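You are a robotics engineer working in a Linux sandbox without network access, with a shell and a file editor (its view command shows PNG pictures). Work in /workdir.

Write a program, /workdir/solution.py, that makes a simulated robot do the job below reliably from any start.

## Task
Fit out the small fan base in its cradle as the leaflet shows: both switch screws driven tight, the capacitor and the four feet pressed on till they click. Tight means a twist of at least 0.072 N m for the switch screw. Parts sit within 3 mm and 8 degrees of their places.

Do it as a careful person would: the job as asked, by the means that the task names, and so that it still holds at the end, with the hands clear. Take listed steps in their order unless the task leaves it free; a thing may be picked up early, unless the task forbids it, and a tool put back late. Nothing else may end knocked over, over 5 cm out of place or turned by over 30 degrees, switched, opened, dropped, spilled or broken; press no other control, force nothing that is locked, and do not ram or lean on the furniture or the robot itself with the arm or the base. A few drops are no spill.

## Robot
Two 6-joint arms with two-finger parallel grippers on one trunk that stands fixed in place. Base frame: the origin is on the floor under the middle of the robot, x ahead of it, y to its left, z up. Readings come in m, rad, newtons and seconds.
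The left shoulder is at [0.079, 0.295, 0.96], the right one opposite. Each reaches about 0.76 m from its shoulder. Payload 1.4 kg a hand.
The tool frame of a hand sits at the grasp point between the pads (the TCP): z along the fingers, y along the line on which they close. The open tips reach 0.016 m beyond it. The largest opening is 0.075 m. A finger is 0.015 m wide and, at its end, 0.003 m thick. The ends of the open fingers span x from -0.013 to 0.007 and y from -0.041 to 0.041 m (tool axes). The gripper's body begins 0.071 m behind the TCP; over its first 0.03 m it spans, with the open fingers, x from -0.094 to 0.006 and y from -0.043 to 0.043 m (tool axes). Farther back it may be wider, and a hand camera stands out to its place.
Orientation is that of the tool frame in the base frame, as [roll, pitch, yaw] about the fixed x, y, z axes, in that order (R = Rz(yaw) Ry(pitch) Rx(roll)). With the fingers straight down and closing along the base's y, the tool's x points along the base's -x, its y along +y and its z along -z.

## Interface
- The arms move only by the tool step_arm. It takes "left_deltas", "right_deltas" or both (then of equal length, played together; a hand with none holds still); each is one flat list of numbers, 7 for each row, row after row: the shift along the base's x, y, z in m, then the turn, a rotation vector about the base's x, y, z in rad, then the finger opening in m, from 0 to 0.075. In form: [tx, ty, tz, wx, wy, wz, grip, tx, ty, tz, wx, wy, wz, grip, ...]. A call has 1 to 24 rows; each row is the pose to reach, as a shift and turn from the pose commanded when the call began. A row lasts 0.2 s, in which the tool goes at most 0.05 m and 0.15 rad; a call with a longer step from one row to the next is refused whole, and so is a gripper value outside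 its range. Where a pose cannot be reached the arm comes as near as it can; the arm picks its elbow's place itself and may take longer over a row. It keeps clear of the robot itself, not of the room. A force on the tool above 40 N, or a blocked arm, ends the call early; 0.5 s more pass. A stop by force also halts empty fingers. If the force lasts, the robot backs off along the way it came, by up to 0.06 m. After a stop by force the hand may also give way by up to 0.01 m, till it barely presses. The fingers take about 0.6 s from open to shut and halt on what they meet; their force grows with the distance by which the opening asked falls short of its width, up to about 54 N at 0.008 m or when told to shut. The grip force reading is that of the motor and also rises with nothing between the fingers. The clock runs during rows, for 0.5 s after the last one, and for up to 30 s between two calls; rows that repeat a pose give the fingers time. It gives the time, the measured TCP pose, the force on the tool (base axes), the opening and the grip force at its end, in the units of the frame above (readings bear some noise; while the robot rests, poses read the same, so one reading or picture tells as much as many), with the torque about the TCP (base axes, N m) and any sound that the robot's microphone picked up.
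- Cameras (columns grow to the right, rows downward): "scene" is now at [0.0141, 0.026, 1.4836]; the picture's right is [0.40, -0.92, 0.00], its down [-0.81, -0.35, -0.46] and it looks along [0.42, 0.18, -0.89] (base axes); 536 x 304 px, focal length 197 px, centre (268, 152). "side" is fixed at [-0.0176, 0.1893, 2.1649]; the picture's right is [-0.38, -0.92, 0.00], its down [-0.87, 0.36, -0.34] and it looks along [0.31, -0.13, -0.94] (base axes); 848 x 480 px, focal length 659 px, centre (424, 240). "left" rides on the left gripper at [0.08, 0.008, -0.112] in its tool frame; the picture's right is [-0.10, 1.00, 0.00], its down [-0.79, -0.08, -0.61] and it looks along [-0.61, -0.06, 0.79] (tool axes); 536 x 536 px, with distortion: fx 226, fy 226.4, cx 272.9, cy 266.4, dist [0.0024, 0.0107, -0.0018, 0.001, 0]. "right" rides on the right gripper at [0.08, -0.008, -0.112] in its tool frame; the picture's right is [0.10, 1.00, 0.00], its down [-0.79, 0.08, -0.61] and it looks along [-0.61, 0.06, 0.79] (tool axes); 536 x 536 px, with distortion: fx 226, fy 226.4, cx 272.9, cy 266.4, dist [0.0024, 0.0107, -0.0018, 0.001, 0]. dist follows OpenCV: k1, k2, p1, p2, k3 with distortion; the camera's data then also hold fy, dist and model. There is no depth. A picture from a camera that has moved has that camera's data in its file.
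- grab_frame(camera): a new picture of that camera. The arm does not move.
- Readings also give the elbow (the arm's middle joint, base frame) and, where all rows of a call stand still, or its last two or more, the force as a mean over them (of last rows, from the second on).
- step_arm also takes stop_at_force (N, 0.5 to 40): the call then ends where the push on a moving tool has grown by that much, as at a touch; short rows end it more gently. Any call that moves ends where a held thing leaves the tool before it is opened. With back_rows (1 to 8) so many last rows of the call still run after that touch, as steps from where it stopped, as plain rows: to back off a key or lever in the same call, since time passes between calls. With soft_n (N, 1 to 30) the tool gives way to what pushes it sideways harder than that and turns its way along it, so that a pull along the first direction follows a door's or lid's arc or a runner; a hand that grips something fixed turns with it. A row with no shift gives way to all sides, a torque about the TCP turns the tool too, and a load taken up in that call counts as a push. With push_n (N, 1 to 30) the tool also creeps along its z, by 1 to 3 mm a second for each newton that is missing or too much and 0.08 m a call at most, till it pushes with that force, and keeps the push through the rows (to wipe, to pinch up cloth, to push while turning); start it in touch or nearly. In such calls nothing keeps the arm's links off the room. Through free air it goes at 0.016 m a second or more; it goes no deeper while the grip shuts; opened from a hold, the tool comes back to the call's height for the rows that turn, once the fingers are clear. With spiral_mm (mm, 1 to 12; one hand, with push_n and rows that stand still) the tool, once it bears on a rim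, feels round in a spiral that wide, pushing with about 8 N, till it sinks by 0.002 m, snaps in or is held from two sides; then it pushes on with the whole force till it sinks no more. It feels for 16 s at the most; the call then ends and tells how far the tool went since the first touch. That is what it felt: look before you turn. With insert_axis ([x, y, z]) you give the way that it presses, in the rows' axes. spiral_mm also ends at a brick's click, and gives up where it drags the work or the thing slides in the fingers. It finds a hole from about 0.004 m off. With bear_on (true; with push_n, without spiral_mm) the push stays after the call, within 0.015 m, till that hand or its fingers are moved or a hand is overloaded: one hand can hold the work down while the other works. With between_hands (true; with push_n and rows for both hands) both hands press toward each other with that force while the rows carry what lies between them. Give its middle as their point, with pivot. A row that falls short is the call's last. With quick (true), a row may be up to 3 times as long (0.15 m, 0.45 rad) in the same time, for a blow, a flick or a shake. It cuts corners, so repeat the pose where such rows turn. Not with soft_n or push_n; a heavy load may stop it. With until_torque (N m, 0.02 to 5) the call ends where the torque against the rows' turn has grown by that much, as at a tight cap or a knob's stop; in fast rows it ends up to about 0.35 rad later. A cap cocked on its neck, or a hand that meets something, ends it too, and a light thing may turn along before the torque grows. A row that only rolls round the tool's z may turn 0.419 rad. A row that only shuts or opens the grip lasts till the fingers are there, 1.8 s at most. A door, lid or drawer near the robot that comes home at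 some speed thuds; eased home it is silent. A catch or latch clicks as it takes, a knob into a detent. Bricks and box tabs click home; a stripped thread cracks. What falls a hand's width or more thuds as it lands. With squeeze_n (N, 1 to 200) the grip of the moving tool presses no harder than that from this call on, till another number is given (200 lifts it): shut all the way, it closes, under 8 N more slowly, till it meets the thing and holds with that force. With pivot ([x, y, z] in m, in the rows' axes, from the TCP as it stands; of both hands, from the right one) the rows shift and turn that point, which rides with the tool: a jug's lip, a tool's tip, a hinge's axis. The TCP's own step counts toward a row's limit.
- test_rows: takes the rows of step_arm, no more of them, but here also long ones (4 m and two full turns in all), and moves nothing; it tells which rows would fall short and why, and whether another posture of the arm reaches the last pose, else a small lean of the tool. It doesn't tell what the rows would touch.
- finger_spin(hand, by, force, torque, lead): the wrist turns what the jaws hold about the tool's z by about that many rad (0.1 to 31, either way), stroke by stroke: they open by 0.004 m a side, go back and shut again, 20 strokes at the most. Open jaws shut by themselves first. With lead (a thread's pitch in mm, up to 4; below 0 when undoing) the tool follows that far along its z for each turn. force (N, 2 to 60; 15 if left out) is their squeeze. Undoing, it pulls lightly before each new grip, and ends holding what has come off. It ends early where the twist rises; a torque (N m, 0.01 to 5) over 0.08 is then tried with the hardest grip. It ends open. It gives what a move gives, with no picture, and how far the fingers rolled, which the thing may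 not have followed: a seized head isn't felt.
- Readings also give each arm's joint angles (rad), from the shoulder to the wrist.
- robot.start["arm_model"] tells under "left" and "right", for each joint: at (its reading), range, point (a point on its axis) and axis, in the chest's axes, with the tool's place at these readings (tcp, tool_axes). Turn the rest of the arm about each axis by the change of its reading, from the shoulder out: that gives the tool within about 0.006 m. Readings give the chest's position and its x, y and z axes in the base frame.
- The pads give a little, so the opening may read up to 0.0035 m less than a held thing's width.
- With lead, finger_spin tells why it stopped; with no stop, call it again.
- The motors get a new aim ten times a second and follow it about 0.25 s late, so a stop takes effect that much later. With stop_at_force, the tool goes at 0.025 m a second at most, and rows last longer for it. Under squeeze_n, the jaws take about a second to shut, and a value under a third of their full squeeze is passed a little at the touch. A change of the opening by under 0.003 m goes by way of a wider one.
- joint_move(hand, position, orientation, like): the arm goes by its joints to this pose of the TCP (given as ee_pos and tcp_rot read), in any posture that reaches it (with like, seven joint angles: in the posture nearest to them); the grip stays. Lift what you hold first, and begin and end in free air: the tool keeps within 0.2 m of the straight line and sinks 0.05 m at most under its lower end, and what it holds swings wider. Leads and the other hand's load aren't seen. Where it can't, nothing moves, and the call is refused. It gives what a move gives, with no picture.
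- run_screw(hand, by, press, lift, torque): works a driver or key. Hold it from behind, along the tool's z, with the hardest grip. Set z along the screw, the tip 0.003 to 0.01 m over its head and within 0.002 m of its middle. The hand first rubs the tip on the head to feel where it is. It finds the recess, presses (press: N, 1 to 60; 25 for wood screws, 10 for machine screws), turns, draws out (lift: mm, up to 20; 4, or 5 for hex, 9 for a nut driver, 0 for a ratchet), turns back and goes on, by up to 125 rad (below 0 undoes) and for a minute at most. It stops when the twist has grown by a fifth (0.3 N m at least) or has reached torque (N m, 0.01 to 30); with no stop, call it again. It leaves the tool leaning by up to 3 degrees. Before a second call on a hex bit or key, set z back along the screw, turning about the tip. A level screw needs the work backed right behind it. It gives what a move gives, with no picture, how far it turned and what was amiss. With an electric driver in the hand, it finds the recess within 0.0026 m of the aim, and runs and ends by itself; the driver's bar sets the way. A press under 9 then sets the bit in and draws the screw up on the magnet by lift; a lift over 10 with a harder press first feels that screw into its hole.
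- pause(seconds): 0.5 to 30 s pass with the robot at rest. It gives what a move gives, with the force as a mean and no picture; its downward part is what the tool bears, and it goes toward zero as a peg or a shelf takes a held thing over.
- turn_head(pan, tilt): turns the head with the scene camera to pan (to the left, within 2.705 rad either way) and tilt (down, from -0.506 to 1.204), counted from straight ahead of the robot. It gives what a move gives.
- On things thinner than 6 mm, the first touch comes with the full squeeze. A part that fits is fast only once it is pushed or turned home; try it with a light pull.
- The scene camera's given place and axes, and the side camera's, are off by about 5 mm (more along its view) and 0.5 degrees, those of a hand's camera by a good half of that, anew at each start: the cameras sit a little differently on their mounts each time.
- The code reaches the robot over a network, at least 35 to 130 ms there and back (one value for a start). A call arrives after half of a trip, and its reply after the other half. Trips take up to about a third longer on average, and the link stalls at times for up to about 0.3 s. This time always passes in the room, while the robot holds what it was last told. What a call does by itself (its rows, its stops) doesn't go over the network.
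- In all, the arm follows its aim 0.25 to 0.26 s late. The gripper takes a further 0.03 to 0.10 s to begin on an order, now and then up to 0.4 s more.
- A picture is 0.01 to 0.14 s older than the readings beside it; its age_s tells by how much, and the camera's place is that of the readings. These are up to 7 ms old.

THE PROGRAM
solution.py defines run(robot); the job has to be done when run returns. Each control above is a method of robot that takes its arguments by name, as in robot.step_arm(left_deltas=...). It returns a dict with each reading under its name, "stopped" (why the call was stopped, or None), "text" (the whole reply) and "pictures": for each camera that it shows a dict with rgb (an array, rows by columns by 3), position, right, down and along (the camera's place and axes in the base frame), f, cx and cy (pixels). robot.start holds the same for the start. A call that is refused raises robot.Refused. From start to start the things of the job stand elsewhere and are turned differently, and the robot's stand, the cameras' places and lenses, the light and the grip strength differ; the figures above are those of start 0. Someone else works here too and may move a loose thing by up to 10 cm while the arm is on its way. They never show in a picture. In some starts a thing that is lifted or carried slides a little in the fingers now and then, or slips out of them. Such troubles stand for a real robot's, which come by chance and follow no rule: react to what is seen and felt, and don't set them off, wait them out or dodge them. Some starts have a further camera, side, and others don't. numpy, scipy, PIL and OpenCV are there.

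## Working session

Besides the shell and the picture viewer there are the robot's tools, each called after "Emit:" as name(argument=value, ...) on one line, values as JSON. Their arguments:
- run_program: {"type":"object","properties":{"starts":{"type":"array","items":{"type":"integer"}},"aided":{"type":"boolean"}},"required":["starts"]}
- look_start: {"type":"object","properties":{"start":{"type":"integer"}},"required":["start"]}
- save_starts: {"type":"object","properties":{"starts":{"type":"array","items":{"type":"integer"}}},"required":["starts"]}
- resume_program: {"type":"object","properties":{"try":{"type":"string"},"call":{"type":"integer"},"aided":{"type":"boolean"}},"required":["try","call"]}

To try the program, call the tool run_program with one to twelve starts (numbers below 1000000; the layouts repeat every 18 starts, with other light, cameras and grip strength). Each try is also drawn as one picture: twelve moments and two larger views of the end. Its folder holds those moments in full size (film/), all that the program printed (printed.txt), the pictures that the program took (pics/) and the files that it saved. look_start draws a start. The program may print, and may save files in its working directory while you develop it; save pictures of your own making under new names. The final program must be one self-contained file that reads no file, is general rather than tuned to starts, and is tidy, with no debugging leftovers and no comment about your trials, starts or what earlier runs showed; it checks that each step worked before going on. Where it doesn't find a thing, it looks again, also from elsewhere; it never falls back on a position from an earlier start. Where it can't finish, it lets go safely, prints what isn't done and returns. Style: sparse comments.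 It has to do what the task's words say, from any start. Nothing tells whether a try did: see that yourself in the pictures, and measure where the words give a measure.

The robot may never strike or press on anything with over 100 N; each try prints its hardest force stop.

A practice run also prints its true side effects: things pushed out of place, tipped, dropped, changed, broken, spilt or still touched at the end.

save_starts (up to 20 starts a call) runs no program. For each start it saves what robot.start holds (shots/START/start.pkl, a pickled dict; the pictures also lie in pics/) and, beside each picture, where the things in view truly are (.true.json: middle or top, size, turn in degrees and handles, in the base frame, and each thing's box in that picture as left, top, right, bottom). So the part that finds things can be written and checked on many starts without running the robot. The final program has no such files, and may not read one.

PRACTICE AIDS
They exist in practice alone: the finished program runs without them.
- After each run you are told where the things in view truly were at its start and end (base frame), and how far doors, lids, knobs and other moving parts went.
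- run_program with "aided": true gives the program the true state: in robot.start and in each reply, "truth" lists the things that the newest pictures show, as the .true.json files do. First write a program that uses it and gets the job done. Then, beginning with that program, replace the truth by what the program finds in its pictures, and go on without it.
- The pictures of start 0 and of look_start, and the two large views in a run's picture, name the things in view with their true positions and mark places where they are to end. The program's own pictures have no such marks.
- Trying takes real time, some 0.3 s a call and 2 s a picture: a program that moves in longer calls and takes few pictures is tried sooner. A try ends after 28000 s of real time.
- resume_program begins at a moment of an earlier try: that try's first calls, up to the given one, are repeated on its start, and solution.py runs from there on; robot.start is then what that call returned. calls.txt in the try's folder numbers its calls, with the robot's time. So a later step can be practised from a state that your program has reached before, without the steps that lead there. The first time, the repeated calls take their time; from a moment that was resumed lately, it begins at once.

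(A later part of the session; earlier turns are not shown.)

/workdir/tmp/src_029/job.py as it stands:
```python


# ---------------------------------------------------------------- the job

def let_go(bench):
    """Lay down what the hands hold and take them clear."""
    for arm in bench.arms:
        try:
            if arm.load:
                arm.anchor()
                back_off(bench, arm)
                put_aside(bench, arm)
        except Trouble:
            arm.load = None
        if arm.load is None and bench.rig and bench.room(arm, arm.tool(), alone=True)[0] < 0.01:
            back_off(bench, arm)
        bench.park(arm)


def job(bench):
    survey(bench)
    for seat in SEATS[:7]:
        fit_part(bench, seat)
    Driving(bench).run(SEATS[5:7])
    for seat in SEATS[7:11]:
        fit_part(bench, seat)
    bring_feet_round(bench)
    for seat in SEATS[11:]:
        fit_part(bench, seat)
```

```bash
cd /workdir && cat src/plan.py
```

```text
# ---------------------------------------------------------------- choosing grips

def grip_costs(bench, arm, thing, T, slack, grips=None, least=0.001):
    """For each grip of the thing at the pose T the least cost of having the hand there, and the tool's pose for it."""
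    G, width = grips or thing.kind.grips[:2]
    tools = T @ thing.kind.turns[:, None] @ G
    cost = np.full(tools.shape[:2], np.inf)
    ok = (abs(tools[..., 2, 1]) < (0.7 if grips else 0.125)) & (tools[..., 2, 2] < 0.05)
    room, elbow = np.zeros((2,) + ok.shape)
    q, room[ok] = arm.reach(tools[ok])
    elbow[ok] = q[:, 2]
    for w in np.unique(width):
        some = (room > 0.01) & (width == w)
        if some.any():
            hand, balls = tools[some], hand_balls(round((w + slack) / MM), arm.side)
            tips, behind = (bench.room(arm, hand, balls[(balls[:, 2] > -0.015) == near], but=thing, alone=True) for near in (True, False))
            clear = np.minimum(tips, behind)
            eye = hand[:, :3, :3] @ unit(arm.lens[:3, 3])
            awkward = (np.arccos(-hand[:, 2, 2].clip(-1, 1)) / 0.9) ** 2 + 30 * hand[:, 2, 1] ** 2 + 7 * np.maximum(0, 1.05 - elbow[some]) ** 2
            cramped = 1.5 * np.maximum(0, 1 - room[some] / 0.2) ** 2 + 1.5 * np.maximum(0, 1 - clear / 0.004) ** 2 + 4 * (clear < 0.001)
            cramped += 3 * (least > 0) * np.maximum(0, 1 - behind / 0.012) ** 2
            blind = 1 - eye[:, 2] + 15 * np.maximum(0, eye[:, 2] - thing.kind.steepest)
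            cost[some] = np.where(clear < least, np.inf, awkward + cramped + blind)
    for who, R in thing.misses if T is thing.T else []:
        cost += 4 * (who == arm.name) * np.exp((np.sum(tools[..., :3, :3] * R, (-1, -2)) - 3) / 0.2)
    best = cost.argmin(0)
    return cost.min(0), tools[best, np.arange(len(G))]


def seat_costs(bench, arm, thing, seat, grips=None, least=-0.001):
    """As grip_costs for the part in its seat; where that is hard on the hand, it may let go a little above it or aslant."""
    options = []
    for drop, lean in seat.ways:
        cost, tools = grip_costs(bench, arm, thing, shifted(bench.base @ seat.T @ pose(rot(-EY * lean)), EZ * drop), 0.005, grips, least)
        options.append((cost + drop * 120 + lean * 15, tools, np.full(len(cost), drop)))
    cost, tools, drops = (np.array(column) for column in zip(*options))
    best = cost.argmin(0), np.arange(cost.shape[1])
    return cost[best], tools[best], drops[best]


def spare_spots(bench, thing):
    """Free places on the bench within easy reach of the left arm, of the right arm and of both."""
    grid = apply(bench.base, [(x, y, 0.004) for x in np.arange(bench.front, 0.1, 0.01) for y in np.arange(-0.42, 0.3, 0.01)])
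    ball = np.zeros((1, 4))
    saved, bench.ceiling = bench.ceiling, 0
    free = np.minimum(bench.room(None, [pose(None, p) for p in grid], ball, but=thing, alone=True), bench.clutter.bare(grid) + 0.005) - thing.shape.ball[3]
    bench.ceiling = saved
    cramped = 3 * np.maximum(0, 0.03 - free) + 10 * (free < 0.008)
    away = [np.linalg.norm(grid[:, :2] - arm.root[:2], axis=1) for arm in bench.arms]
    scores = [abs(away[0] - 0.38), abs(away[1] - 0.38), np.maximum(*away)]
    return [grid[k] for k in {(score + cramped).argmin() for score in scores} if free[k] > 0.008]


class Move:
    """One arm takes the thing by a grip and brings the tool to a pose; the thing lies in the rest, or is in its seat if that is None."""

    def __init__(self, cost, arm, G, width, take, put=None, rest=None, drop=0.0):
        self.cost, self.arm, self.G, self.width, self.take, self.put, self.rest, self.drop = cost, arm, G, width, take, put, rest, drop
        self.slack, self.room, self.rough = 0.009, 0.001, False


def next_move(bench, thing, there):
    """The first move of the cheapest way to a goal, given as by seat_costs for each arm; it may lead over up to three spare places."""
    G, width, own = thing.kind.grips
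    here = [grip_costs(bench, arm, thing, thing.T, 0.009) for arm in bench.arms]
    start, goal = np.array([h[0] for h in here]) + own, np.array([t[0] for t in there])
    a, g = np.unravel_index((start + goal).argmin(), start.shape)
    best = Move((start + goal)[a, g], bench.arms[a], G[g], width[g], here[a][1][g], there[a][1][g], None, there[a][2][g])
    if best.cost > 6 and np.isfinite(start).any():
        stops = []
        for spot in spare_spots(bench, thing):
            for index, rest in enumerate(thing.kind.rests[:None if thing.rest else 1]):
                period = 2 * math.pi / (len(thing.kind.turns) if abs(rest[2, 2]) > 0.99 else 1)
                for yaw in np.arange(0, period - 1e-6, math.pi / 6):
                    both = [grip_costs(bench, arm, thing, flat(spot[0], spot[1], TABLE, yaw) @ rest, 0.009) for arm in bench.arms]
                    stops.append((np.array([b[0] for b in both]), [b[1] for b in both], index))
        costs = np.array([s[0].ravel() for s in stops]).reshape(len(stops), start.size)
        fare = np.tile(own, 2) + 1.5
        onward = (costs + goal.ravel() + fare).min(1)
        links = np.array([(costs + row + fare).min(1) for row in costs]).reshape(len(stops), len(stops))
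        for _ in range(2 if stops else 0):
            onward = np.minimum(onward, (links + onward).min(1))
        total = costs + start.ravel() + onward[:, None]
        if stops and total.min() < best.cost:
            k, a, g = np.unravel_index(total.argmin(), (len(stops),) + start.shape)
            best = Move(total.min(), bench.arms[a], G[g], width[g], here[a][1][g], stops[k][1][a][g], stops[k][2])
    return best if np.isfinite(best.cost) else None


def surface(shape, step):
    pts = []
    for face in (f for faces in shape.faces for f in faces):
        n = int(np.linalg.norm(face - face[0], axis=1).max() / step) + 2
        u, v = np.indices((n, n)).reshape(2, -1, 1) / (n - 1)
        pts += [face[0] + u * (a - face[0] + v * (b - a)) for a, b in zip(face[1:], face[2:])]
    pts = np.vstack(pts)
    return pts[np.unique(np.round(pts / step), axis=0, return_index=True)[1]]


def pinch(bench, arm, thing):
    """The best way to nip a thing that no proper grip can get at, found by sampling round the best so far."""
    size, rng = thing.shape.ball[3], bench.rng
    pts = apply(thing.T, surface(thing.shape, size / 10))
    top = np.r_[thing.at[:2], pts[:, 2].max() - 0.003]
    heading = math.atan2(*(top - arm.root)[1::-1])

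    def poses(x):
        tools = np.tile(np.eye(4), (len(x), 1, 1))
        tools[:, :3, :3] = Rotation.from_euler('ZYX', x[:, :3] + (heading, 0, 0)).as_matrix() @ DOWN
        tools[:, :3, 3] = top + x[:, 3:] * size - tools[:, :3, 2] * 0.012
        return tools

    def rate(x):
        tools = poses(x)
        q, spare = arm.reach(tools)
        merit, width, clear = np.minimum(0, spare - 0.02) * 100 - 50, np.zeros(len(x)), np.zeros(len(x))
        for k in np.nonzero(spare > 0)[0]:
            p = apply(inv(tools[k]), pts) / MM
            inside = pad_overlap(p[:, ::2])
            if (inside > 0).sum() > 3:
                ends, near = np.sort(p[inside > 0, 1])[[0, 1, 2, -3, -2, -1]], p[inside > -3, 1]
                tools[k], width[k] = tools[k] @ pose(None, EY * (near.max() + near.min()) / 2 * MM), np.ptp(near) * MM
                bite = min(inside[s * (p[:, 1] - ends.mean()) > 0.36 * np.ptp(p[inside > -6, 1])].max(initial=-3) for s in (1, -1))
                axes = abs(tools[k][:3, 1] @ thing.T[:3, :3])
                askew = math.acos(min(1, max(math.hypot(*axes[:2]), axes[2]) if thing.kind.round else axes.max()))
                merit[k] = min(bite, 4) - 3 * max(0, 2.5 - bite) - (askew / 0.4) ** 2 - 20 * max(0, askew - 0.55) - 4 * max(0, 0.65 - q[k, 2])
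                merit[k] -= 30 * (width[k] > 0.06)
        gaps = np.ceil(width / 0.002) * 2 + 4
        for gap in np.unique(gaps[width > 0]):
            some = (gaps == gap) & (width > 0)
            clear[some] = bench.room(arm, tools[some], hand_balls(int(gap), arm.side), but=thing, alone=True) / MM
        merit += np.minimum(clear, 2) + 0.3 * np.minimum(clear, 6) + np.minimum(0, arm.reach(tools)[1] - 0.02) * 100
        for who, R in thing.misses:
            merit -= 2 * (who == arm.name) * np.exp((np.sum(tools[:, :3, :3] * R, (1, 2)) - 3) / 0.1)
        return merit, tools, width, clear * MM

    x = rng.uniform(-1, 1, (40000, 6)) * (3.1, 1.2, 0.7, 0.4, 0.4, 0.1)
    x = x[arm.reach(poses(x))[1] > 0][:400]
    if not len(x):
        return None
    merit = rate(x)[0]
    for spread in np.geomspace(0.25, 0.02, 12):
        keep = np.argsort(-merit)[:max(5, int(spread * 160))]
        new = x[rng.choice(keep, 300)] + rng.normal(0, spread, (300, 6)) * (1, 0.6, 1, 1, 1, 0.6)
        x, merit = np.vstack([x[keep], new]), np.r_[merit[keep], rate(new)[0]]
    merit, tool, width, clear = (r[0] for r in rate(x[[merit.argmax()]]))
    move = Move(10 - merit, arm, inv(thing.T) @ tool, width, tool)
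    move.slack, move.room, move.rough = 0.006, min(clear, 0.001) - 0.001, True
    return move if merit > -12 else None


def any_move(bench, thing):
    """A move that only gets the thing into a hand, to be laid down somewhere handier."""
    G, width, own = thing.kind.grips
    moves = []
    for arm in bench.arms:
        cost, tools = grip_costs(bench, arm, thing, thing.T, 0.009)
        g = (cost + own).argmin()
        moves.append(Move(cost[g] + own[g], arm, G[g], width[g], tools[g]))
    if min(move.cost for move in moves) > 9:
        moves += [move for move in (pinch(bench, arm, thing) for arm in bench.arms) if move]
    best = min(moves, key=lambda move: move.cost)
    if not np.isfinite(best.cost):
        raise Trouble('the %s is out of reach' % thing.name)
    return best


def choose(bench, seat):
    """Which loose part goes to the seat, and its first move; parts of a kind are shared out among their seats."""
    for arm in bench.arms:
        arm.fix = np.eye(4)
    seats = [seat] + [s for s in SEATS if s.name == seat.name and s is not seat and not s.done]
    loose = [t for t in bench.things if t.name == seat.name and t.T is not None and not t.fitted]
    if len(loose) < len(seats):
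        raise Trouble('a %s is not to be found' % seat.name)
    order = (0,)
    if len(loose) > 1:
        here = [[grip_costs(bench, arm, t, t.T, 0.009)[0] for arm in bench.arms] for t in loose]
        there = [[seat_costs(bench, arm, loose[0], s)[0] for arm in bench.arms] for s in seats]
        costs = np.array([[min(15, (np.array(h) + t + loose[0].kind.grips[2]).min()) for t in there] for h in here])
        costs[:, 0] -= [50 * (math.dist(t.at, apply(bench.base @ seat.T, t.kind.middle)) < 0.02) for t in loose]
        order = min(itertools.permutations(range(len(loose)), len(seats)), key=lambda p: sum(costs[i][k] for k, i in enumerate(p)) + 0.01 * costs[p[0]][0])
    thing = loose[order[0]]
    there = [seat_costs(bench, arm, thing, seat) for arm in bench.arms]
    move = next_move(bench, thing, there)
    if move is None or len(thing.misses) > 1 and move.cost > 12:
        if not any(np.isfinite(costs).any() for costs, _, _ in there):
            raise Trouble('no hand can get at the seat of the ' + seat.name)
        move = any_move(bench, thing)
    return thing, move


class Seat:
    """A part's place in the base. depth: how far it goes down after it first meets something. drop: how high it may be let go.
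    near: the height under which it is surely in."""

    def __init__(self, name, x, y, z, depth, near, drop=0.0, clicks=False, fine=0.75, push=1.0, leans=()):
        self.name, self.T, self.done, self.fast = name, flat(x * MM, y * MM, z * MM), False, False
        self.depth, self.near, self.clicks, self.fine, self.push = depth * MM, near * MM, clicks, fine, push
        self.ways = [(d * MM, 0) for d in np.linspace(0, drop, 4 if drop else 1)] + [(lean * 0.01, lean) for lean in leans]


SEATS = ([Seat(colour + ' key', -34, y, FLOOR - 12.5, 12.5, 2.5, 4) for colour, y in (('red', 33), ('white', 11), ('yellow', -11), ('blue', -33))]
         + [Seat('switch', -34, 0, BOSS, 8.6, 2, leans=(0.05, 0.1))]
         + [Seat('screw', -34, y, BOSS - 4.3, 7.3, 2, fine=0.6, push=0.6) for y in (61, -61)]
         + [Seat('capacitor', 18, -47, FLOOR, 9, 5, clicks=True), Seat('terminal', 6, 8, FLOOR, 10, 2.5, 3), Seat('weight', 18, 55, FLOOR, 13, 2.5, 3),
            Seat('grommet', 73.65, 0, 62.4, 17.6, 2.5, 10), Seat('plate', 0, 0, POST, 3.2, 1.2)]
         + [Seat('foot', x, y, RIM - 11.5, 11.5, 5.5, clicks=True, fine=0.6) for x, y in POSTS])
```

```bash
cd /workdir && sed -n 1,330p src/handle.py
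```

```text
# ---------------------------------------------------------------- taking, carrying and fitting

def nearest_turn(kind, T, like):
    """Of the poses that look the same as T the one nearest to another."""
    if kind.round:
        x = T[:3, :3].T @ like[:3, 0]
        return T @ flat(0, 0, 0, math.atan2(x[1], x[0]))
    return max((T @ turn for turn in kind.turns), key=lambda S: np.trace(S[:3, :3].T @ like[:3, :3]))


def best_fit(view, shape, starts, stiff, prior, reaches=(4, 3, 2, 1.5, 1.5)):
    return max((fit_edges(shape, T, [view], stiff, reaches, prior) for T in starts), key=lambda fit: fit.score)


def unhide(view, T):
    view.hiders = [h for h in view.hiders if h[1] is not T]


def shows(view, shape, T):
    """The share of the shape's edges that the picture could show."""
    return len(view.visible(shape, T)) / max(1, len(shape.seen(apply(inv(T), view.T[:3, 3]))))


def presence(view, thing, T):
    """The share of the thing's outline in the picture that is filled with its colour."""
    mask = paint(view, np.zeros(view.odd.shape, np.uint8), thing.shape, T)
    y, x = np.nonzero(cv2.erode(mask, np.ones((3, 3))))
    y, x = y[::1 + len(y) // 300], x[::1 + len(y) // 300]
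    ok = ~view.hidden(view.on_level(np.c_[x, y], apply(T, thing.kind.middle)[2])) if len(x) else np.zeros(0, bool)
    return np.mean((view.odd[y, x] & np.isin(view.colour[y, x], FAMILY[thing.kind.colour]))[ok]) if ok.sum() > 8 else 0.0


def refit(view, thing, prior, spread=()):
    """Fits of a lying thing from starts spread across the line of sight. Without the base in view, the camera's height is in doubt."""
    ray, doubt = unit(thing.at - view.T[:3, 3]), np.array([0.003, 0.003, 0.001 if view.share > 0.6 else 0.002])
    if thing.name == 'screw':
        glint, middle = Glint(view, thing.at, 0.009), pose(None, thing.at)
        turns = (0, -0.15, 0.15, -0.3, 0.3) if len(spread) and thing.rest == 1 else (0,)
        return [glint.match(middle @ flat(0, 0, 0, turn) @ inv(middle) @ thing.T, doubt) for turn in turns]
    side = unit(np.cross(ray, EZ))
    up = np.cross(side, ray)
    starts = [shifted(thing.T, u * side + v * doubt ** 2 * up / (doubt ** 2 @ up ** 2)) for u, v in ((0, 0), *spread)]
    return [fit_edges(thing.shape, T, [view], lying(thing.kind, prior, 0.003, 0.1, doubt[2]), (4, 3, 2, 1.5, 1.5), prior) for T in starts]


def adopt(view, thing, T):
    """A thing on the bench stays at its height, so the rest is the hand's error."""
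    sink = pose(None, EZ * (thing.at - apply(T, thing.kind.middle))[2] * (thing.name != 'plate'))
    thing.T, view.arm.fix = sink @ T, sink @ view.arm.fix


def confirm(bench, view, thing):
    """Correct the thing's pose by a close picture. False: it is not there. None: its place does not show."""
    unhide(view, thing.T)
    if shows(view, thing.shape, thing.T) < (0.25 if thing.name == 'plate' else 0.5):
        return None
    fits = refit(view, thing, thing.T, [*COMPASS[::4] * 0.0025, *COMPASS[1::2] * 0.004])
    if thing.name == 'screw':
        fit = max(fits, key=lambda fit: fit.score)
        ahead = lead(screw_ways([view], apply(fit.T, thing.kind.middle)), fit.T)
        there = fit.share > 0.5 and ahead > -6
        say('confirm screw', 'share %.2f lead %.1f base %.2f' % (fit.share, ahead, view.share), (fit.T - thing.T)[:3, 3] * 1e3, pic=(view, thing.shape, fit.T))
    else:
        sort_colours(bench, view)
        fit, filled = max(((fit, presence(view, thing, fit.T)) for fit in fits), key=lambda f: f[0].score / max(f[0].count, 20) + f[1])
        say('confirm', thing.name, 'share %.2f presence %.2f base %.2f' % (fit.share, filled, view.share), (fit.T - thing.T)[:3, 3] * 1e3, pic=(view, thing.shape, fit.T))
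        there = fit.share > 0.6 and filled > 0.2 or fit.share > 0.35 and filled > 0.55
        if there and fit.share < 0.8 and len(thing.kind.rests) > 1:
            T, at, thing.T = thing.T, thing.at, None
            there = not any(s.rest != thing.rest and math.dist(s.at, at) < 0.02 and s.score > 0.3 and s.share > fit.share + 0.15
                            for s in study(bench, view, [thing.name]))
            thing.T = T
    if there:
        adopt(view, thing, fit.T)
    return bool(there)


def leeway(R, shift, turn):
    """Weights for Arm.settle: what the tool may be off by along and about these axes (mm, mrad)."""
    return block_diag(R.T, R.T) / (np.r_[np.ones(3) * shift, np.ones(3) * turn] * 1e-3)[:, None]


def upright_axes(tool):
    """Axes with z up and y along the line on which the fingers close."""
    return flat(0, 0, 0, math.atan2(-tool[0, 1], tool[1, 1]))[:3, :3]


def finger_room(bench, arm, tools, gap, but):
    return bench.room(arm, tools, hand_balls(round(gap / MM), arm.side), but=but, alone=True)


def way_out(bench, arm, tool, balls, but=None):
    """The direction, in the plane of the pads, in which the hand best backs off from the pose."""
    def merit(d):
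        tools = np.array([shifted(tool, d * s) for s in (0.006, 0.012, 0.02, 0.03, 0.045, 0.06)])
        room = np.minimum(0.012, bench.room(arm, tools, balls, but=but, alone=True))
        return room.mean() + room.min() + 0.003 * d[2] - 0.001 * d @ tool[:3, 2] - 0.02 * np.mean(arm.reach(tools)[1] < 0)

    ways = [tool[:3, :3] @ (math.sin(a), 0, -math.cos(a)) for a in np.radians(np.arange(-90, 91, 10))]
    return max([d for d in ways if d[2] > 0.6] or [EZ], key=merit)


def back_off(bench, arm, but=None, least=0.03):
    """Leave a tight place, until there is room to travel."""
    tool = arm.tool()
    back = way_out(bench, arm, tool, arm.balls(), but)
    path = []
    for s in (0.005, 0.013, 0.02, 0.03, 0.045, 0.06, 0.08):
        q, room = arm.solve(shifted(tool, back * s))
        path.append(q if room > 0 else bench.raised(arm, arm.q, s))
        if s >= least and bench.room(arm, arm.tool(path[-1]), alone=True)[0] > 0.015:
            break
    arm.follow(path, pace=0.5)


def take(bench, move, thing):
    """True if the hand has the thing; if not, the thing's place is known anew."""
    arm, first = move.arm, thing.T
    grip = inv(thing.T) @ move.take
    slack = next((s for s in (0.024, 0.02, 0.016, 0.012) if finger_room(bench, arm, move.take, move.width + s, thing)[0] > 0.004), move.slack)
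    gap = min(move.width + slack, OPEN)
    back = way_out(bench, arm, move.take, hand_balls(round(gap / MM), arm.side), thing)
    above = max(0.006, (apply(thing.T, thing.shape.hull)[:, 2].max() + 0.004 - apply(move.take, (0, 0, 0.016))[2]) / back[2])

    def at(distance):
        return shifted(thing.T @ grip, back * distance)

    def room(*distances):
        return finger_room(bench, arm, [at(s) for s in distances], gap, thing).min()

    def watched(distance):
        view = bench.look(arm)
        unhide(view, thing.T)
        fit = refit(view, thing, first)[0]
        if fit.share > 0.5 and fit.count > 12 and shows(view, thing.shape, thing.T) > 0.25:
            adopt(view, thing, fit.T)
        watched.dbg = (view, thing.shape, thing.T), fit.share, view.share
        return at(distance)

    stops = [0, above, above + 0.018]
    while room(stops[-1]) < 0.012 and len(stops) < 7 and arm.reach(at(stops[-1] + 0.015))[1] > 0:
        stops.append(stops[-1] + 0.015)
    thing.misses.append((arm.name, move.take[:3, :3]))
    if not bench.travel(arm, arm.solve(at(stops[-1]))[0], gap):
        return False
    view = bench.look(arm)
    there = confirm(bench, view, thing)
    if there is None:
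        view = bench.look_at(arm, thing.at, 0.15 + thing.shape.ball[3], show=thing.skin)
        there = view is not None and confirm(bench, view, thing)
        if there is not False:
            if not bench.travel(arm, arm.solve(at(stops[-1]))[0]):
                return False
            bench.look(arm)
    if there is False:
        recover(bench, thing, thing.at, [view] if view else [])
        return False
    if arm.reach(at(0))[1] < 0 or room(0) < move.room - 0.002:
        say('grip no longer fits')
        thing.misses.pop()
        return False
    axes, n = upright_axes(move.take), len(arm.dbg)
    for near, far in reversed(list(zip(stops, stops[1:]))):
        tight = min(room(near, (near + far) / 2) + 0.002, 1 if near else slack / 2) / MM
        if tight < 7:
            arm.settle(lambda: watched(far), leeway(axes, (max(1.2, tight / 2.5), max(1.0, tight / 3.5), 4), 30), tries=6)
        arm.follow([arm.solve(at(s))[0] for s in ((near + far) / 2, near + 0.001)], pace=0.3)
    off = arm.settle(lambda: watched(0), leeway(axes, np.array([1.3, 1.0, 1]) * thing.kind.ease, (35, 70, 40)), tries=10)
    slip = untwist(inv(at(0)) @ arm.tool())
    if off < 3 + move.rough:
        arm.fingers(0)
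    say('take', thing.name, arm.name, 'q2 %.2f slack %.0f room %.0f off %.1f n %d' % (arm.q[2], slack * 1e3, tight, off, len(arm.dbg) - n), slip * 1e3,
        'gap %.1f of %.1f' % (arm.gap * 1e3, move.width * 1e3), 'share %.2f base %.2f' % watched.dbg[1:], pic=watched.dbg[0])
    if not (0.003 if move.rough else move.width - 0.005) < arm.gap < move.width + 0.002:
        arm.fingers(gap)
        arm.follow([arm.solve(at(s))[0] for s in stops[1:]], pace=0.4)
        return False
    thing.held, thing.T, thing.width, arm.load = inv(move.G @ twist(slip * (1, 0, 1, 0, 1, 0))), None, min(move.width, arm.gap + 0.003), thing
    thing.misses = []
    back_off(bench, arm)
    thing.gauged_at = arm.q
    if move.rough:
        gauge_pinched(bench.look(arm))
    elif not gauge(bench.look(arm)) and not thing.doubted:
        move.put, move.rough, thing.doubted = None, True, True
    return True


def in_hand(thing, shifts, turns):
    """How firmly the pads fix the held thing's pose, for fit_edges: the ways it may shift and how far it may turn, in the tool's axes."""
    loose = block_diag(np.eye(3) * 0.0003 ** 2 + sum(np.outer(s, s) for s in shifts), np.diag(np.square(turns)))
    A = adjoint(pose(None, (0, 0, -0.01)) @ thing.held)
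    stiff = A.T @ np.linalg.inv(loose) @ A
    stiff[5, 5] += 1e6 * thing.kind.round
    return stiff


def gauge(view):
    """See how the hand holds what it has taken. Along the line of sight, the grip itself tells more than the picture."""
    thing, P = view.arm.load, view.load
    unhide(view, P)
    across = unit(np.cross(EY, thing.held[:3, 3] - view.arm.lens[:3, 3]))
    starts = [view.tool @ shifted(thing.held, across * s * MM) for s in (0, -2, 2, -4, 4)]
    stiff = in_hand(thing, (across * 0.0015, EY * 0.0005), (0.02, 0.008 + 0.3 * thing.shape.ball[3] * (not thing.kind.round), 0.02 + 0.2 * thing.kind.round))
    fit = best_fit(view, thing.shape, starts, stiff, P)
    say('gauge', 'share %.2f n %d base %.2f' % (fit.share, fit.count, view.share), untwist(inv(view.tool) @ fit.T @ inv(thing.held)) * 1e3, pic=(view, thing.shape, fit.T))
    if fit.share < 0.55:
        pivot, stiff = pose(None, apply(thing.held, thing.kind.middle)), in_hand(thing, (EX * 0.002, EZ * 0.002), (0.02, 0.15, 0.05))
        starts = [view.tool @ pivot @ pose(rot(EY * a)) @ inv(pivot) @ thing.held for a in (-0.9, -0.6, -0.3, 0.3, 0.6, 0.9)]
        other = best_fit(view, thing.shape, starts, stiff, None, (5, 4, 3, 2, 1.5, 1.5))
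        say(' regauge', 'share %.2f n %d' % (other.share, other.count), untwist(inv(view.tool) @ other.T @ inv(thing.held)) * 1e3)
        fit = other if other.share > max(0.65, fit.share + 0.25) else fit
    if fit.share > 0.45:
        thing.held = inv(view.tool) @ fit.T
    return fit.share > 0.45


def gauge_pinched(view):
    """A nipped thing has either stayed as it lay or turned to lie flat between the pads."""
    thing, pivot = view.arm.load, pose(None, (0, 0, 0.012))
    unhide(view, view.load)
    y = thing.held[1, :3]
    axis = thing.held[:3, :3] @ unit(y * ((1, 1, 0) if thing.kind.round and abs(y[2]) < 0.7 else abs(y) == abs(y).max()))
    turn = unit(np.cross(axis, EY)) * math.acos(min(1, axis[1]))
    starts = [pivot @ pose(rot(turn * s)) @ inv(pivot) @ thing.held for s in (1, 0.5, 0)]
    stiff = in_hand(thing, np.eye(3) * 0.0015, (0.08, 0.08, 0.08))
    fit = max((fit_edges(thing.shape, view.tool @ T, [view], stiff, (5, 4, 3, 2, 1.5, 1.5)) for T in starts), key=lambda fit: fit.score)
    say('gauge pinched', 'share %.2f n %d' % (fit.share, fit.count), 'turn', turn * 1e3, untwist(inv(view.tool) @ fit.T @ inv(thing.held)) * 1e3, pic=(view, thing.shape, fit.T))
    thing.held = inv(view.tool) @ fit.T if fit.share > 0.45 else starts[0]


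def watch_load(view):
    """Follow the load if it has clearly slid or swung in the pads."""
    thing, P = view.arm.load, view.load
    unhide(view, P)
    still = fit_edges(thing.shape, P, [view], [1e-4] * 3 + [2e-3] * 3, (1.5, 1.5))
    if still.count > 40 and still.share < 0.7:
        down, pivot = -unit(view.tool[2, :3] * (1, 0, 1)), pose(None, (0, 0, 0.01))
        starts = [shifted(thing.held, down * s * MM) for s in (0, -3, 3, -6, 6)]
        starts += [pivot @ pose(rot(EY * a * min(0.15, 0.004 / thing.shape.ball[3]))) @ inv(pivot) @ thing.held for a in (-1, 1, -2, 2)]
        stiff = in_hand(thing, (down * 0.0025, EX * 0.0008, EZ * 0.0008), (0.02, 0.08, 0.02))
        fit = best_fit(view, thing.shape, [view.tool @ T for T in starts], stiff, P)
        if fit.share > max(0.75, still.share + 0.3):
            say('SLID', 'share %.2f was %.2f n %d' % (fit.share, still.share, fit.count), untwist(inv(view.tool) @ fit.T @ inv(thing.held)) * 1e3, pic=(view, thing.shape, fit.T))
            thing.held = inv(view.tool) @ fit.T
    return view


def release(bench, arm):
    thing = arm.load
    arm.shake([arm.q], [0.6] * 2)
    thing.T, thing.held, arm.load = arm.tool() @ thing.held, None, None
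    slack = next((s for s in (0.016, 0.012, 0.008) if finger_room(bench, arm, arm.tool(), thing.width + s, thing)[0] > 0.0015), 0.005)
    arm.fingers(thing.width + slack)
    back_off(bench, arm, thing)


def set_down(bench, arm, goal, rest):
    thing = arm.load

    def tool(height=0.0):
        return shifted(goal, EZ * height) @ inv(thing.held)

    if not bench.travel(arm, arm.solve(tool(0.025))[0]):
        return False
    arm.follow([arm.solve(tool(0.006))[0]], pace=0.3)
    watch_load(bench.look(arm))
    arm.settle(lambda: tool(0.004), leeway(np.eye(3), (4, 4, 2), (20, 20, 60)), tries=6)
    for _ in range(3):
        before = arm.tool()[2, 3]
        arm.dip(0.005)
        if before - arm.tool()[2, 3] < 0.002 and before < tool(0.005)[2, 3]:
            break
    off = (arm.tool() - tool())[:3, 3]
    release(bench, arm)
    thing.T, thing.rest = shifted(goal, off * (1, 1, 0)), rest
    say('set down', off * 1e3, thing.at, tru(thing.name.split()[-1], thing.at))
    return True


def aim(arm, goal, tip, hover, shift, lean, spin, tries):
    """Hold the tool so that lowering it by the shoulder brings it to the goal; tip is the point that counts."""
    lever = arm.tool()[:3, :3] @ tip
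    moved = np.block([[np.eye(3), np.cross(lever, np.eye(3))], [np.zeros((3, 3)), np.eye(3)]])
    arc = moved @ arm.chain.jacobian(arm.q)[:, 1]
    along = np.eye(6) - np.outer(arc / arc[2] * (1, 1, 0, 1, 1, 1), np.eye(6)[2])
    return arm.settle(goal, leeway(np.eye(3), (shift, shift, 2), (lean, lean, spin)) @ along @ moved, np.eye(6)[2] * hover / 0.002, tries)


def press(arm, tip, forces):
    """Push down harder and harder; True at a click."""
    before = arm.clicks
    for force in forces:
        arm.dip(0.001, force, tip)
        say(' push', force, arm.clicks - before)
        if arm.clicks > before:
            return True
    return False


class Fitting:
    """Brings the thing that an arm holds into its seat, which it may be let go above by drop."""

    def __init__(self, bench, arm, seat, goal, drop):
        self.bench, self.arm, self.thing, self.seat, self.goal, self.drop = bench, arm, arm.load, seat, goal, drop
        self.aside, self.touches = np.zeros(3), 0

    def tool(self, height):
        return shifted(self.goal, EZ * height + self.aside) @ inv(self.thing.held)

    def at(self, height):
        return self.arm.solve(self.tool(height))[0]

    @property
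    def error(self):
        return (self.arm.tool() @ self.thing.held - self.goal)[:3, 3]

    @property
    def tip(self):
        return self.thing.held[:3, 3]

    def see(self, tag=None):
        self.view = watch_load(self.bench.look(self.arm))
        if tag:
            say(tag, untwist(inv(self.goal) @ self.arm.tool() @ self.thing.held)[3:] * 1e3, 'xyz', self.error * 1e3, 'base %.2f' % self.view.share,
                tru_in(self.bench, self.thing, self.goal), pic=(self.view, self.thing.shape, self.arm.tool() @ self.thing.held) if tag == ' stuck' else None)
        return self.error[2]
```

```bash
cd /workdir && sed -n 331,600p src/handle.py; cat src/job.py; cat src/kinds.py
```

```text
    def watched(self, height):
        self.see()
        return self.tool(height)

    def learn(self):
        """The camera tells little about the distance to the thing; the height at which it bears beside its seat does."""
        ray = unit(self.tip - self.arm.lens[:3, 3])
        loose = np.outer(ray, ray) * (4 if self.thing.kind.round else 2) / (1 + 4 * self.touches) + np.diag([0.1, 0, 0.1])
        up = self.arm.tool()[2, :3]
        self.thing.held = shifted(self.thing.held, loose @ up / (up @ loose @ up + 0.3) * np.clip(self.seat.depth - self.error[2], -0.005, 0.005))
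        self.touches += 1

    def lift(self):
        self.arm.follow([self.at(h) for h in np.linspace(self.error[2], self.seat.depth + 0.005, 3)[1:]], pace=0.3)

    def feel(self):
        """Set a stem down beside its hole on purpose, to learn where its end is."""
        arm, seat, side = self.arm, self.seat, upright_axes(self.tool(0))[:, 1] * 0.004
        self.aside = max((side, -side), key=lambda d: self.bench.room(arm, shifted(self.tool(seat.depth), d), arm.balls()[:-len(self.thing.shape.skin)], alone=True)[0])
        aim(arm, lambda: self.watched(seat.depth), self.tip, 0.004, 1.0, 30, 90, 5)
        height = self.error[2]
        for depth in (height - seat.depth + 0.001, 0.003, 0.003):
            arm.dip(depth)
            before, height = height, self.see(' feel')
            if before - height < 0.0008:
                self.touches = 0
                self.learn()
                break
        self.lift()
        self.aside = np.zeros(3)

    def enter(self):
        arm, seat, size = self.arm, self.seat, self.thing.shape.ball[3]
        n = len(arm.dbg)
        off = aim(arm, lambda: self.watched(seat.depth), self.tip, 0.0035, seat.fine, min(30, 1.2 / size), 90 if self.thing.kind.round else min(25, 0.6 / size), 8)
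        say(' aim %.1f n %d q2 %.2f' % (off, len(arm.dbg) - n, arm.q[2]), self.error * 1e3, 'aside', self.aside[:2] * 1e3)
        if off > 3:
            return False
        low = max(seat.depth - 0.006, self.drop - 0.001, -0.002)
        arm.dip(self.error[2] - low)
        height = self.see(' dip')
        if height > seat.depth + 0.002:
            arm.dip(height - low, 1.5, self.tip)
            height = self.see(' dip again')
        level = height
        for turn, force in enumerate(np.array([2.5, 4, 6]) * seat.push):
            if height < self.drop + seat.near or turn and height > seat.depth - 0.002:
                break
            arm.shake([arm.q, self.at(max(self.drop - 0.001, height - 0.005))], [0.9] * 4, -EZ * force, self.tip)
            height = self.see(' shaken')
        if height < self.drop + seat.near:
            return True
        self.see(' stuck')
        if abs(height - level) < 0.0015 and level > seat.depth - (0.0015 if self.touches else 0.003):
            self.learn()
        return False

    def press(self):
        """True if the part is as good as home; a slanting finger may bear on something just before the click."""
        return press(self.arm, self.tip, (6, 10, 14)) or self.see(' no click') < 0.003

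    def come_over(self):
        arm, seat = self.arm, self.seat
        heights = seat.depth + np.array([0.02, 0.03, 0.045, 0.06])
        high = next((h for h in heights if self.bench.room(arm, self.tool(h), alone=True)[0] > 0.012), heights[-1])
        if not self.bench.travel(arm, self.bench.raised(arm, self.at(seat.depth), high - seat.depth)):
            return False
        self.see()
        if self.bench.room(arm, self.tool(seat.depth + 0.008), alone=True)[0] < 0.006:
            arm.settle(lambda: self.watched(high), leeway(np.eye(3), (1.5, 1.5, 6), 30), tries=4)
        arm.follow([self.at(h) for h in np.linspace(high, seat.depth + 0.006, 4)[1:]], pace=0.3)
        return True

    def run(self):
        arm, seat, clicks = self.arm, self.seat, self.arm.clicks
        for attempt in range(12):
            if attempt == 5:
                back_off(self.bench, arm)
                if self.bench.travel(arm, self.thing.gauged_at):
                    gauge(self.bench.look(arm))
            if attempt in (0, 5):
                self.aside = np.zeros(3)
                if not self.come_over():
                    return False
                if self.thing.kind.round:
                    self.feel()
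            entered = self.enter()
            if (arm.clicks > clicks or entered and self.press()) if seat.clicks else entered:
                say('IN', self.thing.name, 'attempt', attempt)
                return True
            self.lift()
            self.aside = np.r_[COMPASS[attempt * 7 % 16], 0] * 0.0005 * math.sqrt(attempt if attempt < 5 else attempt - 4)
        back_off(self.bench, arm)
        return False


def push_home(bench, thing, forces):
    """Press on the thing's top with the tips of the shut fingers. True at a click."""
    top, G = EZ * thing.shape.hull[:, 2].max(), []
    for yaw, lean in itertools.product(np.arange(0, 2 * math.pi / len(thing.kind.turns), math.pi / 12), np.radians(np.arange(-50, 51, 10))):
        R = rot(EZ * yaw) @ rot(EY * lean) @ DOWN
        G.append(pose(R, top - R @ (0.00575 if R[2, 0] < -0.01 else -0.0043 if R[2, 0] > 0.01 else 0.0007, 0, 0.016)))
    options = [(arm, *grip_costs(bench, arm, thing, thing.T, 0, (np.array(G), np.zeros(len(G))))) for arm in bench.arms]
    arm, cost, tools = min(options, key=lambda o: o[1].min())
    if not np.isfinite(cost.min()):
        return False
    tool = tools[cost.argmin()]
    tip = apply(inv(tool) @ thing.T, top)
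    say('push home', thing.name, arm.name, 'cost %.1f tilt %.0f' % (cost.min(), math.degrees(math.acos(min(1, -tool[2, 2])))))

    def watched():
        bench.look(arm)
        return tool

    bench.park(bench.other(arm))
    if not bench.travel(arm, bench.raised(arm, arm.solve(tool)[0], 0.03), 0):
        return False
    arm.follow([arm.solve(shifted(watched(), EZ * 0.01))[0]], pace=0.3)
    clicks = arm.clicks
    if aim(arm, watched, tip, 0.007, 1.3, 50, 150, 5) < 3:
        arm.dip((arm.tool() - tool)[2, 3] + 0.001)
        if arm.clicks == clicks:
            press(arm, tip, forces)
        say(' pushed', (arm.tool() - watched())[:3, 3] * 1e3, arm.clicks - clicks)
    back_off(bench, arm, thing)
    return arm.clicks > clicks


def sits(view, thing):
    """Whether the picture shows the thing down in its seat."""
    unhide(view, thing.T)
    stiff = [0.0006, 0.0006, 0.004, 0.04, 0.04, 0.001 if thing.kind.round else 0.03]
    fit = best_fit(view, thing.shape, [shifted(thing.T, EZ * h * MM) for h in (0, 3, 6, 9, 12)], stiff, thing.T)
    say('check', thing.name, 'share %.2f n %d base %.2f' % (fit.share, fit.count, view.share), untwist(inv(thing.T) @ fit.T) * 1e3, tru_in(None, thing, thing.T), pic=(view, thing.shape, fit.T))
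    return fit.share > 0.6 and fit.count > 20 and (fit.T - thing.T)[2, 3] < 0.0025 and fit.T[2, 2] > math.cos(0.09)


def near_seat(views, thing):
    """The pose of a thing that has stayed on or near its seat, by these pictures together; None if it does not show there."""
    lean, pivot = min(0.45, 0.008 / thing.shape.ball[3]), pose(None, thing.kind.middle)
    ways = [(np.zeros(2), np.zeros(2))] + [(d * 0.003, d[::-1] * (-s, s)) for d in COMPASS[::2] for s in (0, lean)]
    starts = [thing.T @ pivot @ pose(rot((*turn, 0)), (*shift, h * MM)) @ inv(pivot) for shift, turn in ways for h in (0, 5, 10)]
    stiff = [0.003, 0.003, 0.005, 0.2, 0.2, 0.001 if thing.kind.round else 0.15]
    fit = max((fit_edges(thing.shape, T, views, stiff, (4, 3, 2, 1.5, 1.5)) for T in starts), key=lambda fit: fit.score)
    say('near seat', thing.name, 'share %.2f n %d' % (fit.share, fit.count), untwist(inv(thing.T) @ fit.T) * 1e3, pic=[(view, thing.shape, fit.T) for view in views])
    return fit.T if fit.share > 0.55 and fit.count > 20 * len(views) else None


def check_seat(bench, arm, thing):
    """True if the thing sits. One that stands proud is pushed down; one that lies amiss is found anew."""
    if sits(bench.look(arm), thing):
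        return True
    seat, at = thing.T, thing.at
    for last in (False, True):
        views = []
        for spin in (None, 1.1, -1.1):
            view = glance(bench, at, 0.14 + thing.shape.ball[3], show=thing.skin, spin=spin) if len(views) < 2 else None
            if view is not None:
                if sits(view, thing):
                    return True
                views.append(view)
        T = near_seat(views, thing) if views else None
        if T is None:
            try:
                recover(bench, thing, at, views)
            except Missing:
                thing.T = seat
            return math.dist(thing.at, at) < 0.002
        shift, turn = apply(T, thing.kind.middle) - at, np.linalg.norm(rotvec(T[:3, :3] @ seat[:3, :3].T))
        if np.linalg.norm(shift) < 0.0025 and turn < 0.1:
            return True
        if last or thing.name == 'screw' or np.linalg.norm(shift[:2]) > 0.003 or turn > 0.2:
            thing.T, thing.rest = T, 0
            return False
        push_home(bench, thing, (3, 6))


def insert(bench, arm, seat):
    thing, clicks = arm.load, arm.clicks
    cost, tools, drop = seat_costs(bench, arm, thing, seat, (inv(thing.held)[None], np.array([thing.width])), -0.003)
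    if not np.isfinite(cost[0]):
        say('held badly')
        return False
    goal = shifted(tools[0] @ thing.held, -EZ * drop[0])
    if not Fitting(bench, arm, seat, goal, drop[0]).run():
        return False
    release(bench, arm)
    thing.T = nearest_turn(thing.kind, bench.base @ seat.T, goal)
    if seat.clicks:
        seat.fast = arm.clicks > clicks or any(push_home(bench, thing, (6, 10, 14, 18)) for _ in range(2))
    thing.fitted = seat.fast or check_seat(bench, arm, thing)
    return thing.fitted


def put_aside(bench, arm):
    """Lay the load down wherever the hand can, at need tilted as it is held. True if it is known how it lies then."""
    thing, options = arm.load, []
    bench.park(bench.other(arm))
    grips = inv(thing.held)[None], np.array([thing.width])
    rests = list(enumerate(thing.kind.rests + [thing.kind.resting((arm.tool() @ thing.held)[:3, :3])]))[thing.name == 'driver':]
    for spot in spare_spots(bench, thing):
        for (index, rest), yaw in itertools.product(rests, np.arange(0, 2 * math.pi, math.pi / 6)):
            cost, tools = grip_costs(bench, arm, thing, flat(spot[0], spot[1], TABLE, yaw) @ rest, 0.009, grips, -0.001)
            options.append((cost[0] + 3 * (index > 0) + 12 * (index == rests[-1][0]), tools[0], index))
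    for cost, tool, index in sorted(options, key=lambda o: o[0])[:12:3]:
        if np.isfinite(cost) and set_down(bench, arm, tool @ thing.held, index):
            return index < rests[-1][0]
    raise Trouble('there is no place to lay down the ' + thing.name)


def carry_out(bench, thing, move, seat=None):
    """Make the move and cope with what goes amiss. True if the thing has been taken."""
    arm = move.arm
    say('move', thing.name, arm.name, 'cost %.1f' % move.cost, 'tilt %.0f' % math.degrees(math.acos(min(1, -move.take[2, 2]))), move.rest, move.drop, 'rough' * move.rough)
    bench.park(bench.other(arm))
    try:
        if not take(bench, move, thing):
            return False
        if move.put is not None and move.rest is None:
            seat.done = insert(bench, arm, seat)
        elif move.put is not None and arm.reach(move.put @ inv(move.G) @ inv(thing.held))[1] > 0:
            set_down(bench, arm, move.put @ inv(move.G), move.rest)
        if arm.load and (not put_aside(bench, arm) or move.rough):
            recover(bench, thing, thing.at)
    except Dropped:
        look_for_dropped(bench, arm)
    return True


def look_for_dropped(bench, arm):
    say('DROPPED')
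    thing, near = arm.load, arm.tool()[:3, 3]
    thing.held = arm.load = None
    arm.anchor()
    back_off(bench, arm)
    recover(bench, thing, near)


def fit_part(bench, seat):
    for _ in range(12):
        carry_out(bench, *choose(bench, seat), seat)
        if seat.done:
            return
    raise Trouble('the %s does not go in' % seat.name)


def bring_feet_round(bench):
    """Fetch the feet that the hands could no longer get at once the plate is on."""
    ghosts = [Thing(seat.name, bench.base @ seat.T, 0) for seat in SEATS if seat.name in ('plate', 'foot')]
    for foot in [t for t in bench.things if t.name == 'foot']:
        for _ in range(4):
            for arm in bench.arms:
                arm.fix = np.eye(4)
            bench.things += ghosts
            cost = min(grip_costs(bench, arm, foot, foot.T, 0.009)[0].min() for arm in bench.arms)
            del bench.things[-len(ghosts):]
            move = any_move(bench, foot) if cost > 6 else None
            if move is None or move.cost > cost - 1.5 or carry_out(bench, foot, move):
                break


# ---------------------------------------------------------------- the job

def job(bench):
    survey(bench)
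    gather(bench)
    for seat in SEATS[:7]:
        fit_part(bench, seat)
    Driving(bench).run(SEATS[5:7])
    for seat in SEATS[7:11]:
        fit_part(bench, seat)
    bring_feet_round(bench)
    for seat in SEATS[11:]:
        fit_part(bench, seat)


def let_go(bench, arm):
    """Lay down what the hand holds and take it clear."""
    arm.anchor()
    if bench.rig and bench.room(arm, arm.tool(), alone=True)[0] < 0.01:
        back_off(bench, arm)
    if arm.load:
        put_aside(bench, arm)
    bench.park(arm)


def run(robot):
    bench = Bench(robot)
    for step in [job] + [functools.partial(let_go, arm=arm) for arm in bench.arms]:
        try:
            step(bench)
        except Exception as trouble:
            print('Stopped:', trouble)
    left = ['fit the ' + seat.name for seat in SEATS if not seat.done]
    left += ['tighten a screw' for seat in SEATS if seat.name == 'screw' and not seat.fast]
    left += ['make the %s click' % seat.name for seat in SEATS if seat.clicks and seat.done and not seat.fast]
    print('Not done: ' + ', '.join(left) if left else 'All parts are fitted.')


# ---------------------------------------------------------------- how the parts look, lie and can be held

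BENCH, MAT, GREY, RED, YELLOW, BLUE, GREEN, WOOD, TEAL = range(9)
# log(red / green) and log(blue / green) of each colour, less those of the bench top
HUES = np.array([[0, 0], [-0.3, 0.09], [-0.085, 0.17], [0.6, 0.2], [0.08, -0.6], [-0.4, 0.65], [-0.45, -0.22], [0.18, -0.1], [-0.8, 0.32]])


class Kind:
    """holds: (middle, closing axis, width, half the size of the faces held, cost). turns: how many turns about z leave it the same."""

    def __init__(self, shape, colour, shade, turns, holds=(), depths=(), tips=()):
        self.shape, self.colour, self.shade, self.holds, self.depths = shape, colour, shade, holds, depths
        self.turns = np.array([flat(0, 0, 0, 2 * math.pi * k / turns) for k in range(turns)])
        self.round, self.mass, self.ease, self.steepest = turns > 4, 0.0, 1.4, 1.0
        self.middle = (shape.hull.max(0) + shape.hull.min(0)) / 2
        self.rests = [self.resting(rot(np.radians(tip))) for tip in ((0, 0, 0), *tips)]
        self.blob, self.give = shape.hull[ConvexHull(shape.hull).vertices], np.array([1.0, 0.015])

    def off_shade(self, shade):
        return max(0, abs(shade - self.shade) - 0.22) if self.colour == GREY else 0

    def resting(self, R):
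        at = R @ self.middle
        return pose(R, (-at[0], -at[1], -(self.shape.hull @ R[2]).min()))

    def grips(self):
        """The tool's poses in the part's frame, with the width held and a cost."""
        found, grid = [], np.array([(u, v) for u in np.linspace(-1, 1, 9) for v in np.linspace(-1, 1, 9)])
        for point, axis, width, size, cost in self.holds:
            balls, hand = hand_balls(round(width + 2), 0), hand_shape(round(width + 2))
            up = EZ if axis[2] == 0 else EY
            along = np.cross(axis, up)
            face = grid * size @ np.array([along, up])
            for angle in np.radians(np.arange(0, 360, 6)):
                z = rot(axis * angle) @ -up
                R = np.c_[np.cross(axis, z), axis, z]
                for aside, depth in ((a, d) for a in (-3, 0.7, 4) for d in self.depths):
                    at = np.array([aside - max(depth, 0) / 3, 0, 16 - depth])
                    inside = pad_overlap((face @ R + at)[:, ::2])
                    G = pose(R, (np.array(point) - R @ at) * MM)
                    if inside.max() > 1.9 and (self.shape.depth(apply(G, balls[:, :3])) - balls[:, 3]).min() > 0.0005 \
                            and hand.depth(apply(inv(G), self.shape.skin)).min() > 0:
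                        offset = np.average(face @ along, weights=inside.clip(0))
                        found.append((G, width * MM, cost + 2.5 * max(0, 1 - inside.max() / 5.5) ** 2 + (offset / 6) ** 2))
        return [np.array(column) for column in zip(*found)]


def flat_holds(point, width, size):
    return [(point, EZ * k, width, size, 1) for k in (-1, 1)]


SIDES = [(90, 0, 0), (0, 90, 0), (180, 0, 0)]
KEY = key_shape()
KEY_HOLDS = [((0, 0, 20.2), EY, 11.7, (6.8, 5.7), 0), ((0, 0, 20.2), EX, 13.7, (5.8, 5.7), 0),
             ((0, 0, 7), EY, 16.2, (10, 5.5), 1), ((0, 0, 7), EX, 20.2, (8, 5.5), 1)]
KEY_TIPS = [(83, 0, 0), (105, 0, 0), (0, 83, 0), (0, 109, 0), (180, 0, 0)]
KINDS = {name + ' key': Kind(KEY, colour, 0, 2, KEY_HOLDS, (-3, -1, 1, 3), KEY_TIPS)
         for name, colour in (('red', RED), ('white', GREY), ('yellow', YELLOW), ('blue', BLUE))}
KINDS.update({
    'switch': Kind(SWITCH, GREY, -0.7, 2, [((0, y, 8), EX, 27.3, (9, 7.6), abs(y) / 40) for y in (0, -19, 19, -38, 38)]
                   + flat_holds((8, 0, 7.8), 15.6, (5, 15)), (-2, 1, 4), [(0, 90, 0), (0, 155, 0)]),
    'screw': Kind(SCREW, GREY, -0.15, 24, [((0, 0, 13.2), EY, 9, (0, 1.1), 0)], (1, 2, 3.5, 5), [(0, 80, 0), (0, 180, 0)]),
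    'capacitor': Kind(capacitor_shape(), GREY, 0.1, 2, [((0, 0, 14.5), EX, 24, (15, 0), 0), ((0, 0, 16), EY, 42, (7, 8), 0)],
                      (-2, 1, 4, 6), [(0, 102, 0)]),
    'terminal': Kind(terminal_shape(), GREEN, 0, 2, [((0, 0, 7), EY, 32, (5.7, 6.8), 0), ((0, 0, 7), EX, 15.9, (13.8, 6.8), 0)]
                     + flat_holds((0, 0, 7.4), 14.8, (5, 13)), (-3, 0, 3), SIDES),
    'weight': Kind(weight_shape(), GREY, -0.6, 2, [((0, 0, 9), EY, 44, (12.8, 9), 0), ((0, 0, 9), EX, 34, (17.8, 9), 0)]
                   + flat_holds((0, 0, 9), 18, (17, 22)), (-5, -2, 2), SIDES[:2]),
    'grommet': Kind(grommet_shape(), GREY, -1.1, 2, [((0, 0, 7.3), EX, 13.3, (11, 7.3), 0), ((0, 0, 7.3), EY, 22, (6.6, 7.3), 0)]
                    + flat_holds((0, 0, 7.3), 14.6, (6.6, 11)), (-4, -2, 0, 3), SIDES),
    'plate': Kind(plate_shape(), GREY, -0.7, 2, [((0, 0, 7.8), EX, 14, (24, 4.6), 0), ((0, 0, 7.8), EY, 48, (7, 4.6), 0.3)], (-2, -0.5, 1, 2.5)),
    'foot': Kind(FOOT, GREY, -0.2, 24, [((0, 0, 16.2), EY, 20, (0, 4.7), 0)], (-2, -0.5, 1, 2.5, 6), [(0, 58.7, 0), (0, 90, 0), (0, 180, 0)]),
    'driver': Kind(DRIVER, YELLOW, 0, 24, [((0, 0, z), EY, 23, (0, 12), 0) for z in (115, 95)], (12,), [(0, 96, 0)]),
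    'parts block': Kind(PARTS_BLOCK, WOOD, 0, 2),
    'tool block': Kind(TOOL_BLOCK, WOOD, 0, 4),
})
KINDS['driver'].blob, KINDS['driver'].give = DRIVER.hull[DRIVER.hull[:, 2] > 0.059], np.array([1.0, 0.04])
KINDS['driver'].rests[0][2, 3] = 0.006
KINDS['plate'].rests[0][2, 3], KINDS['plate'].give = 0.010, np.array([4.0, 0.08])
NUMBER = {'screw': 2, 'foot': 4}
KINDS['screw'].steepest = 0.8
KINDS['screw'].ease, KINDS['foot'].ease, KINDS['plate'].ease = 0.9, 1.1, 1.1
```

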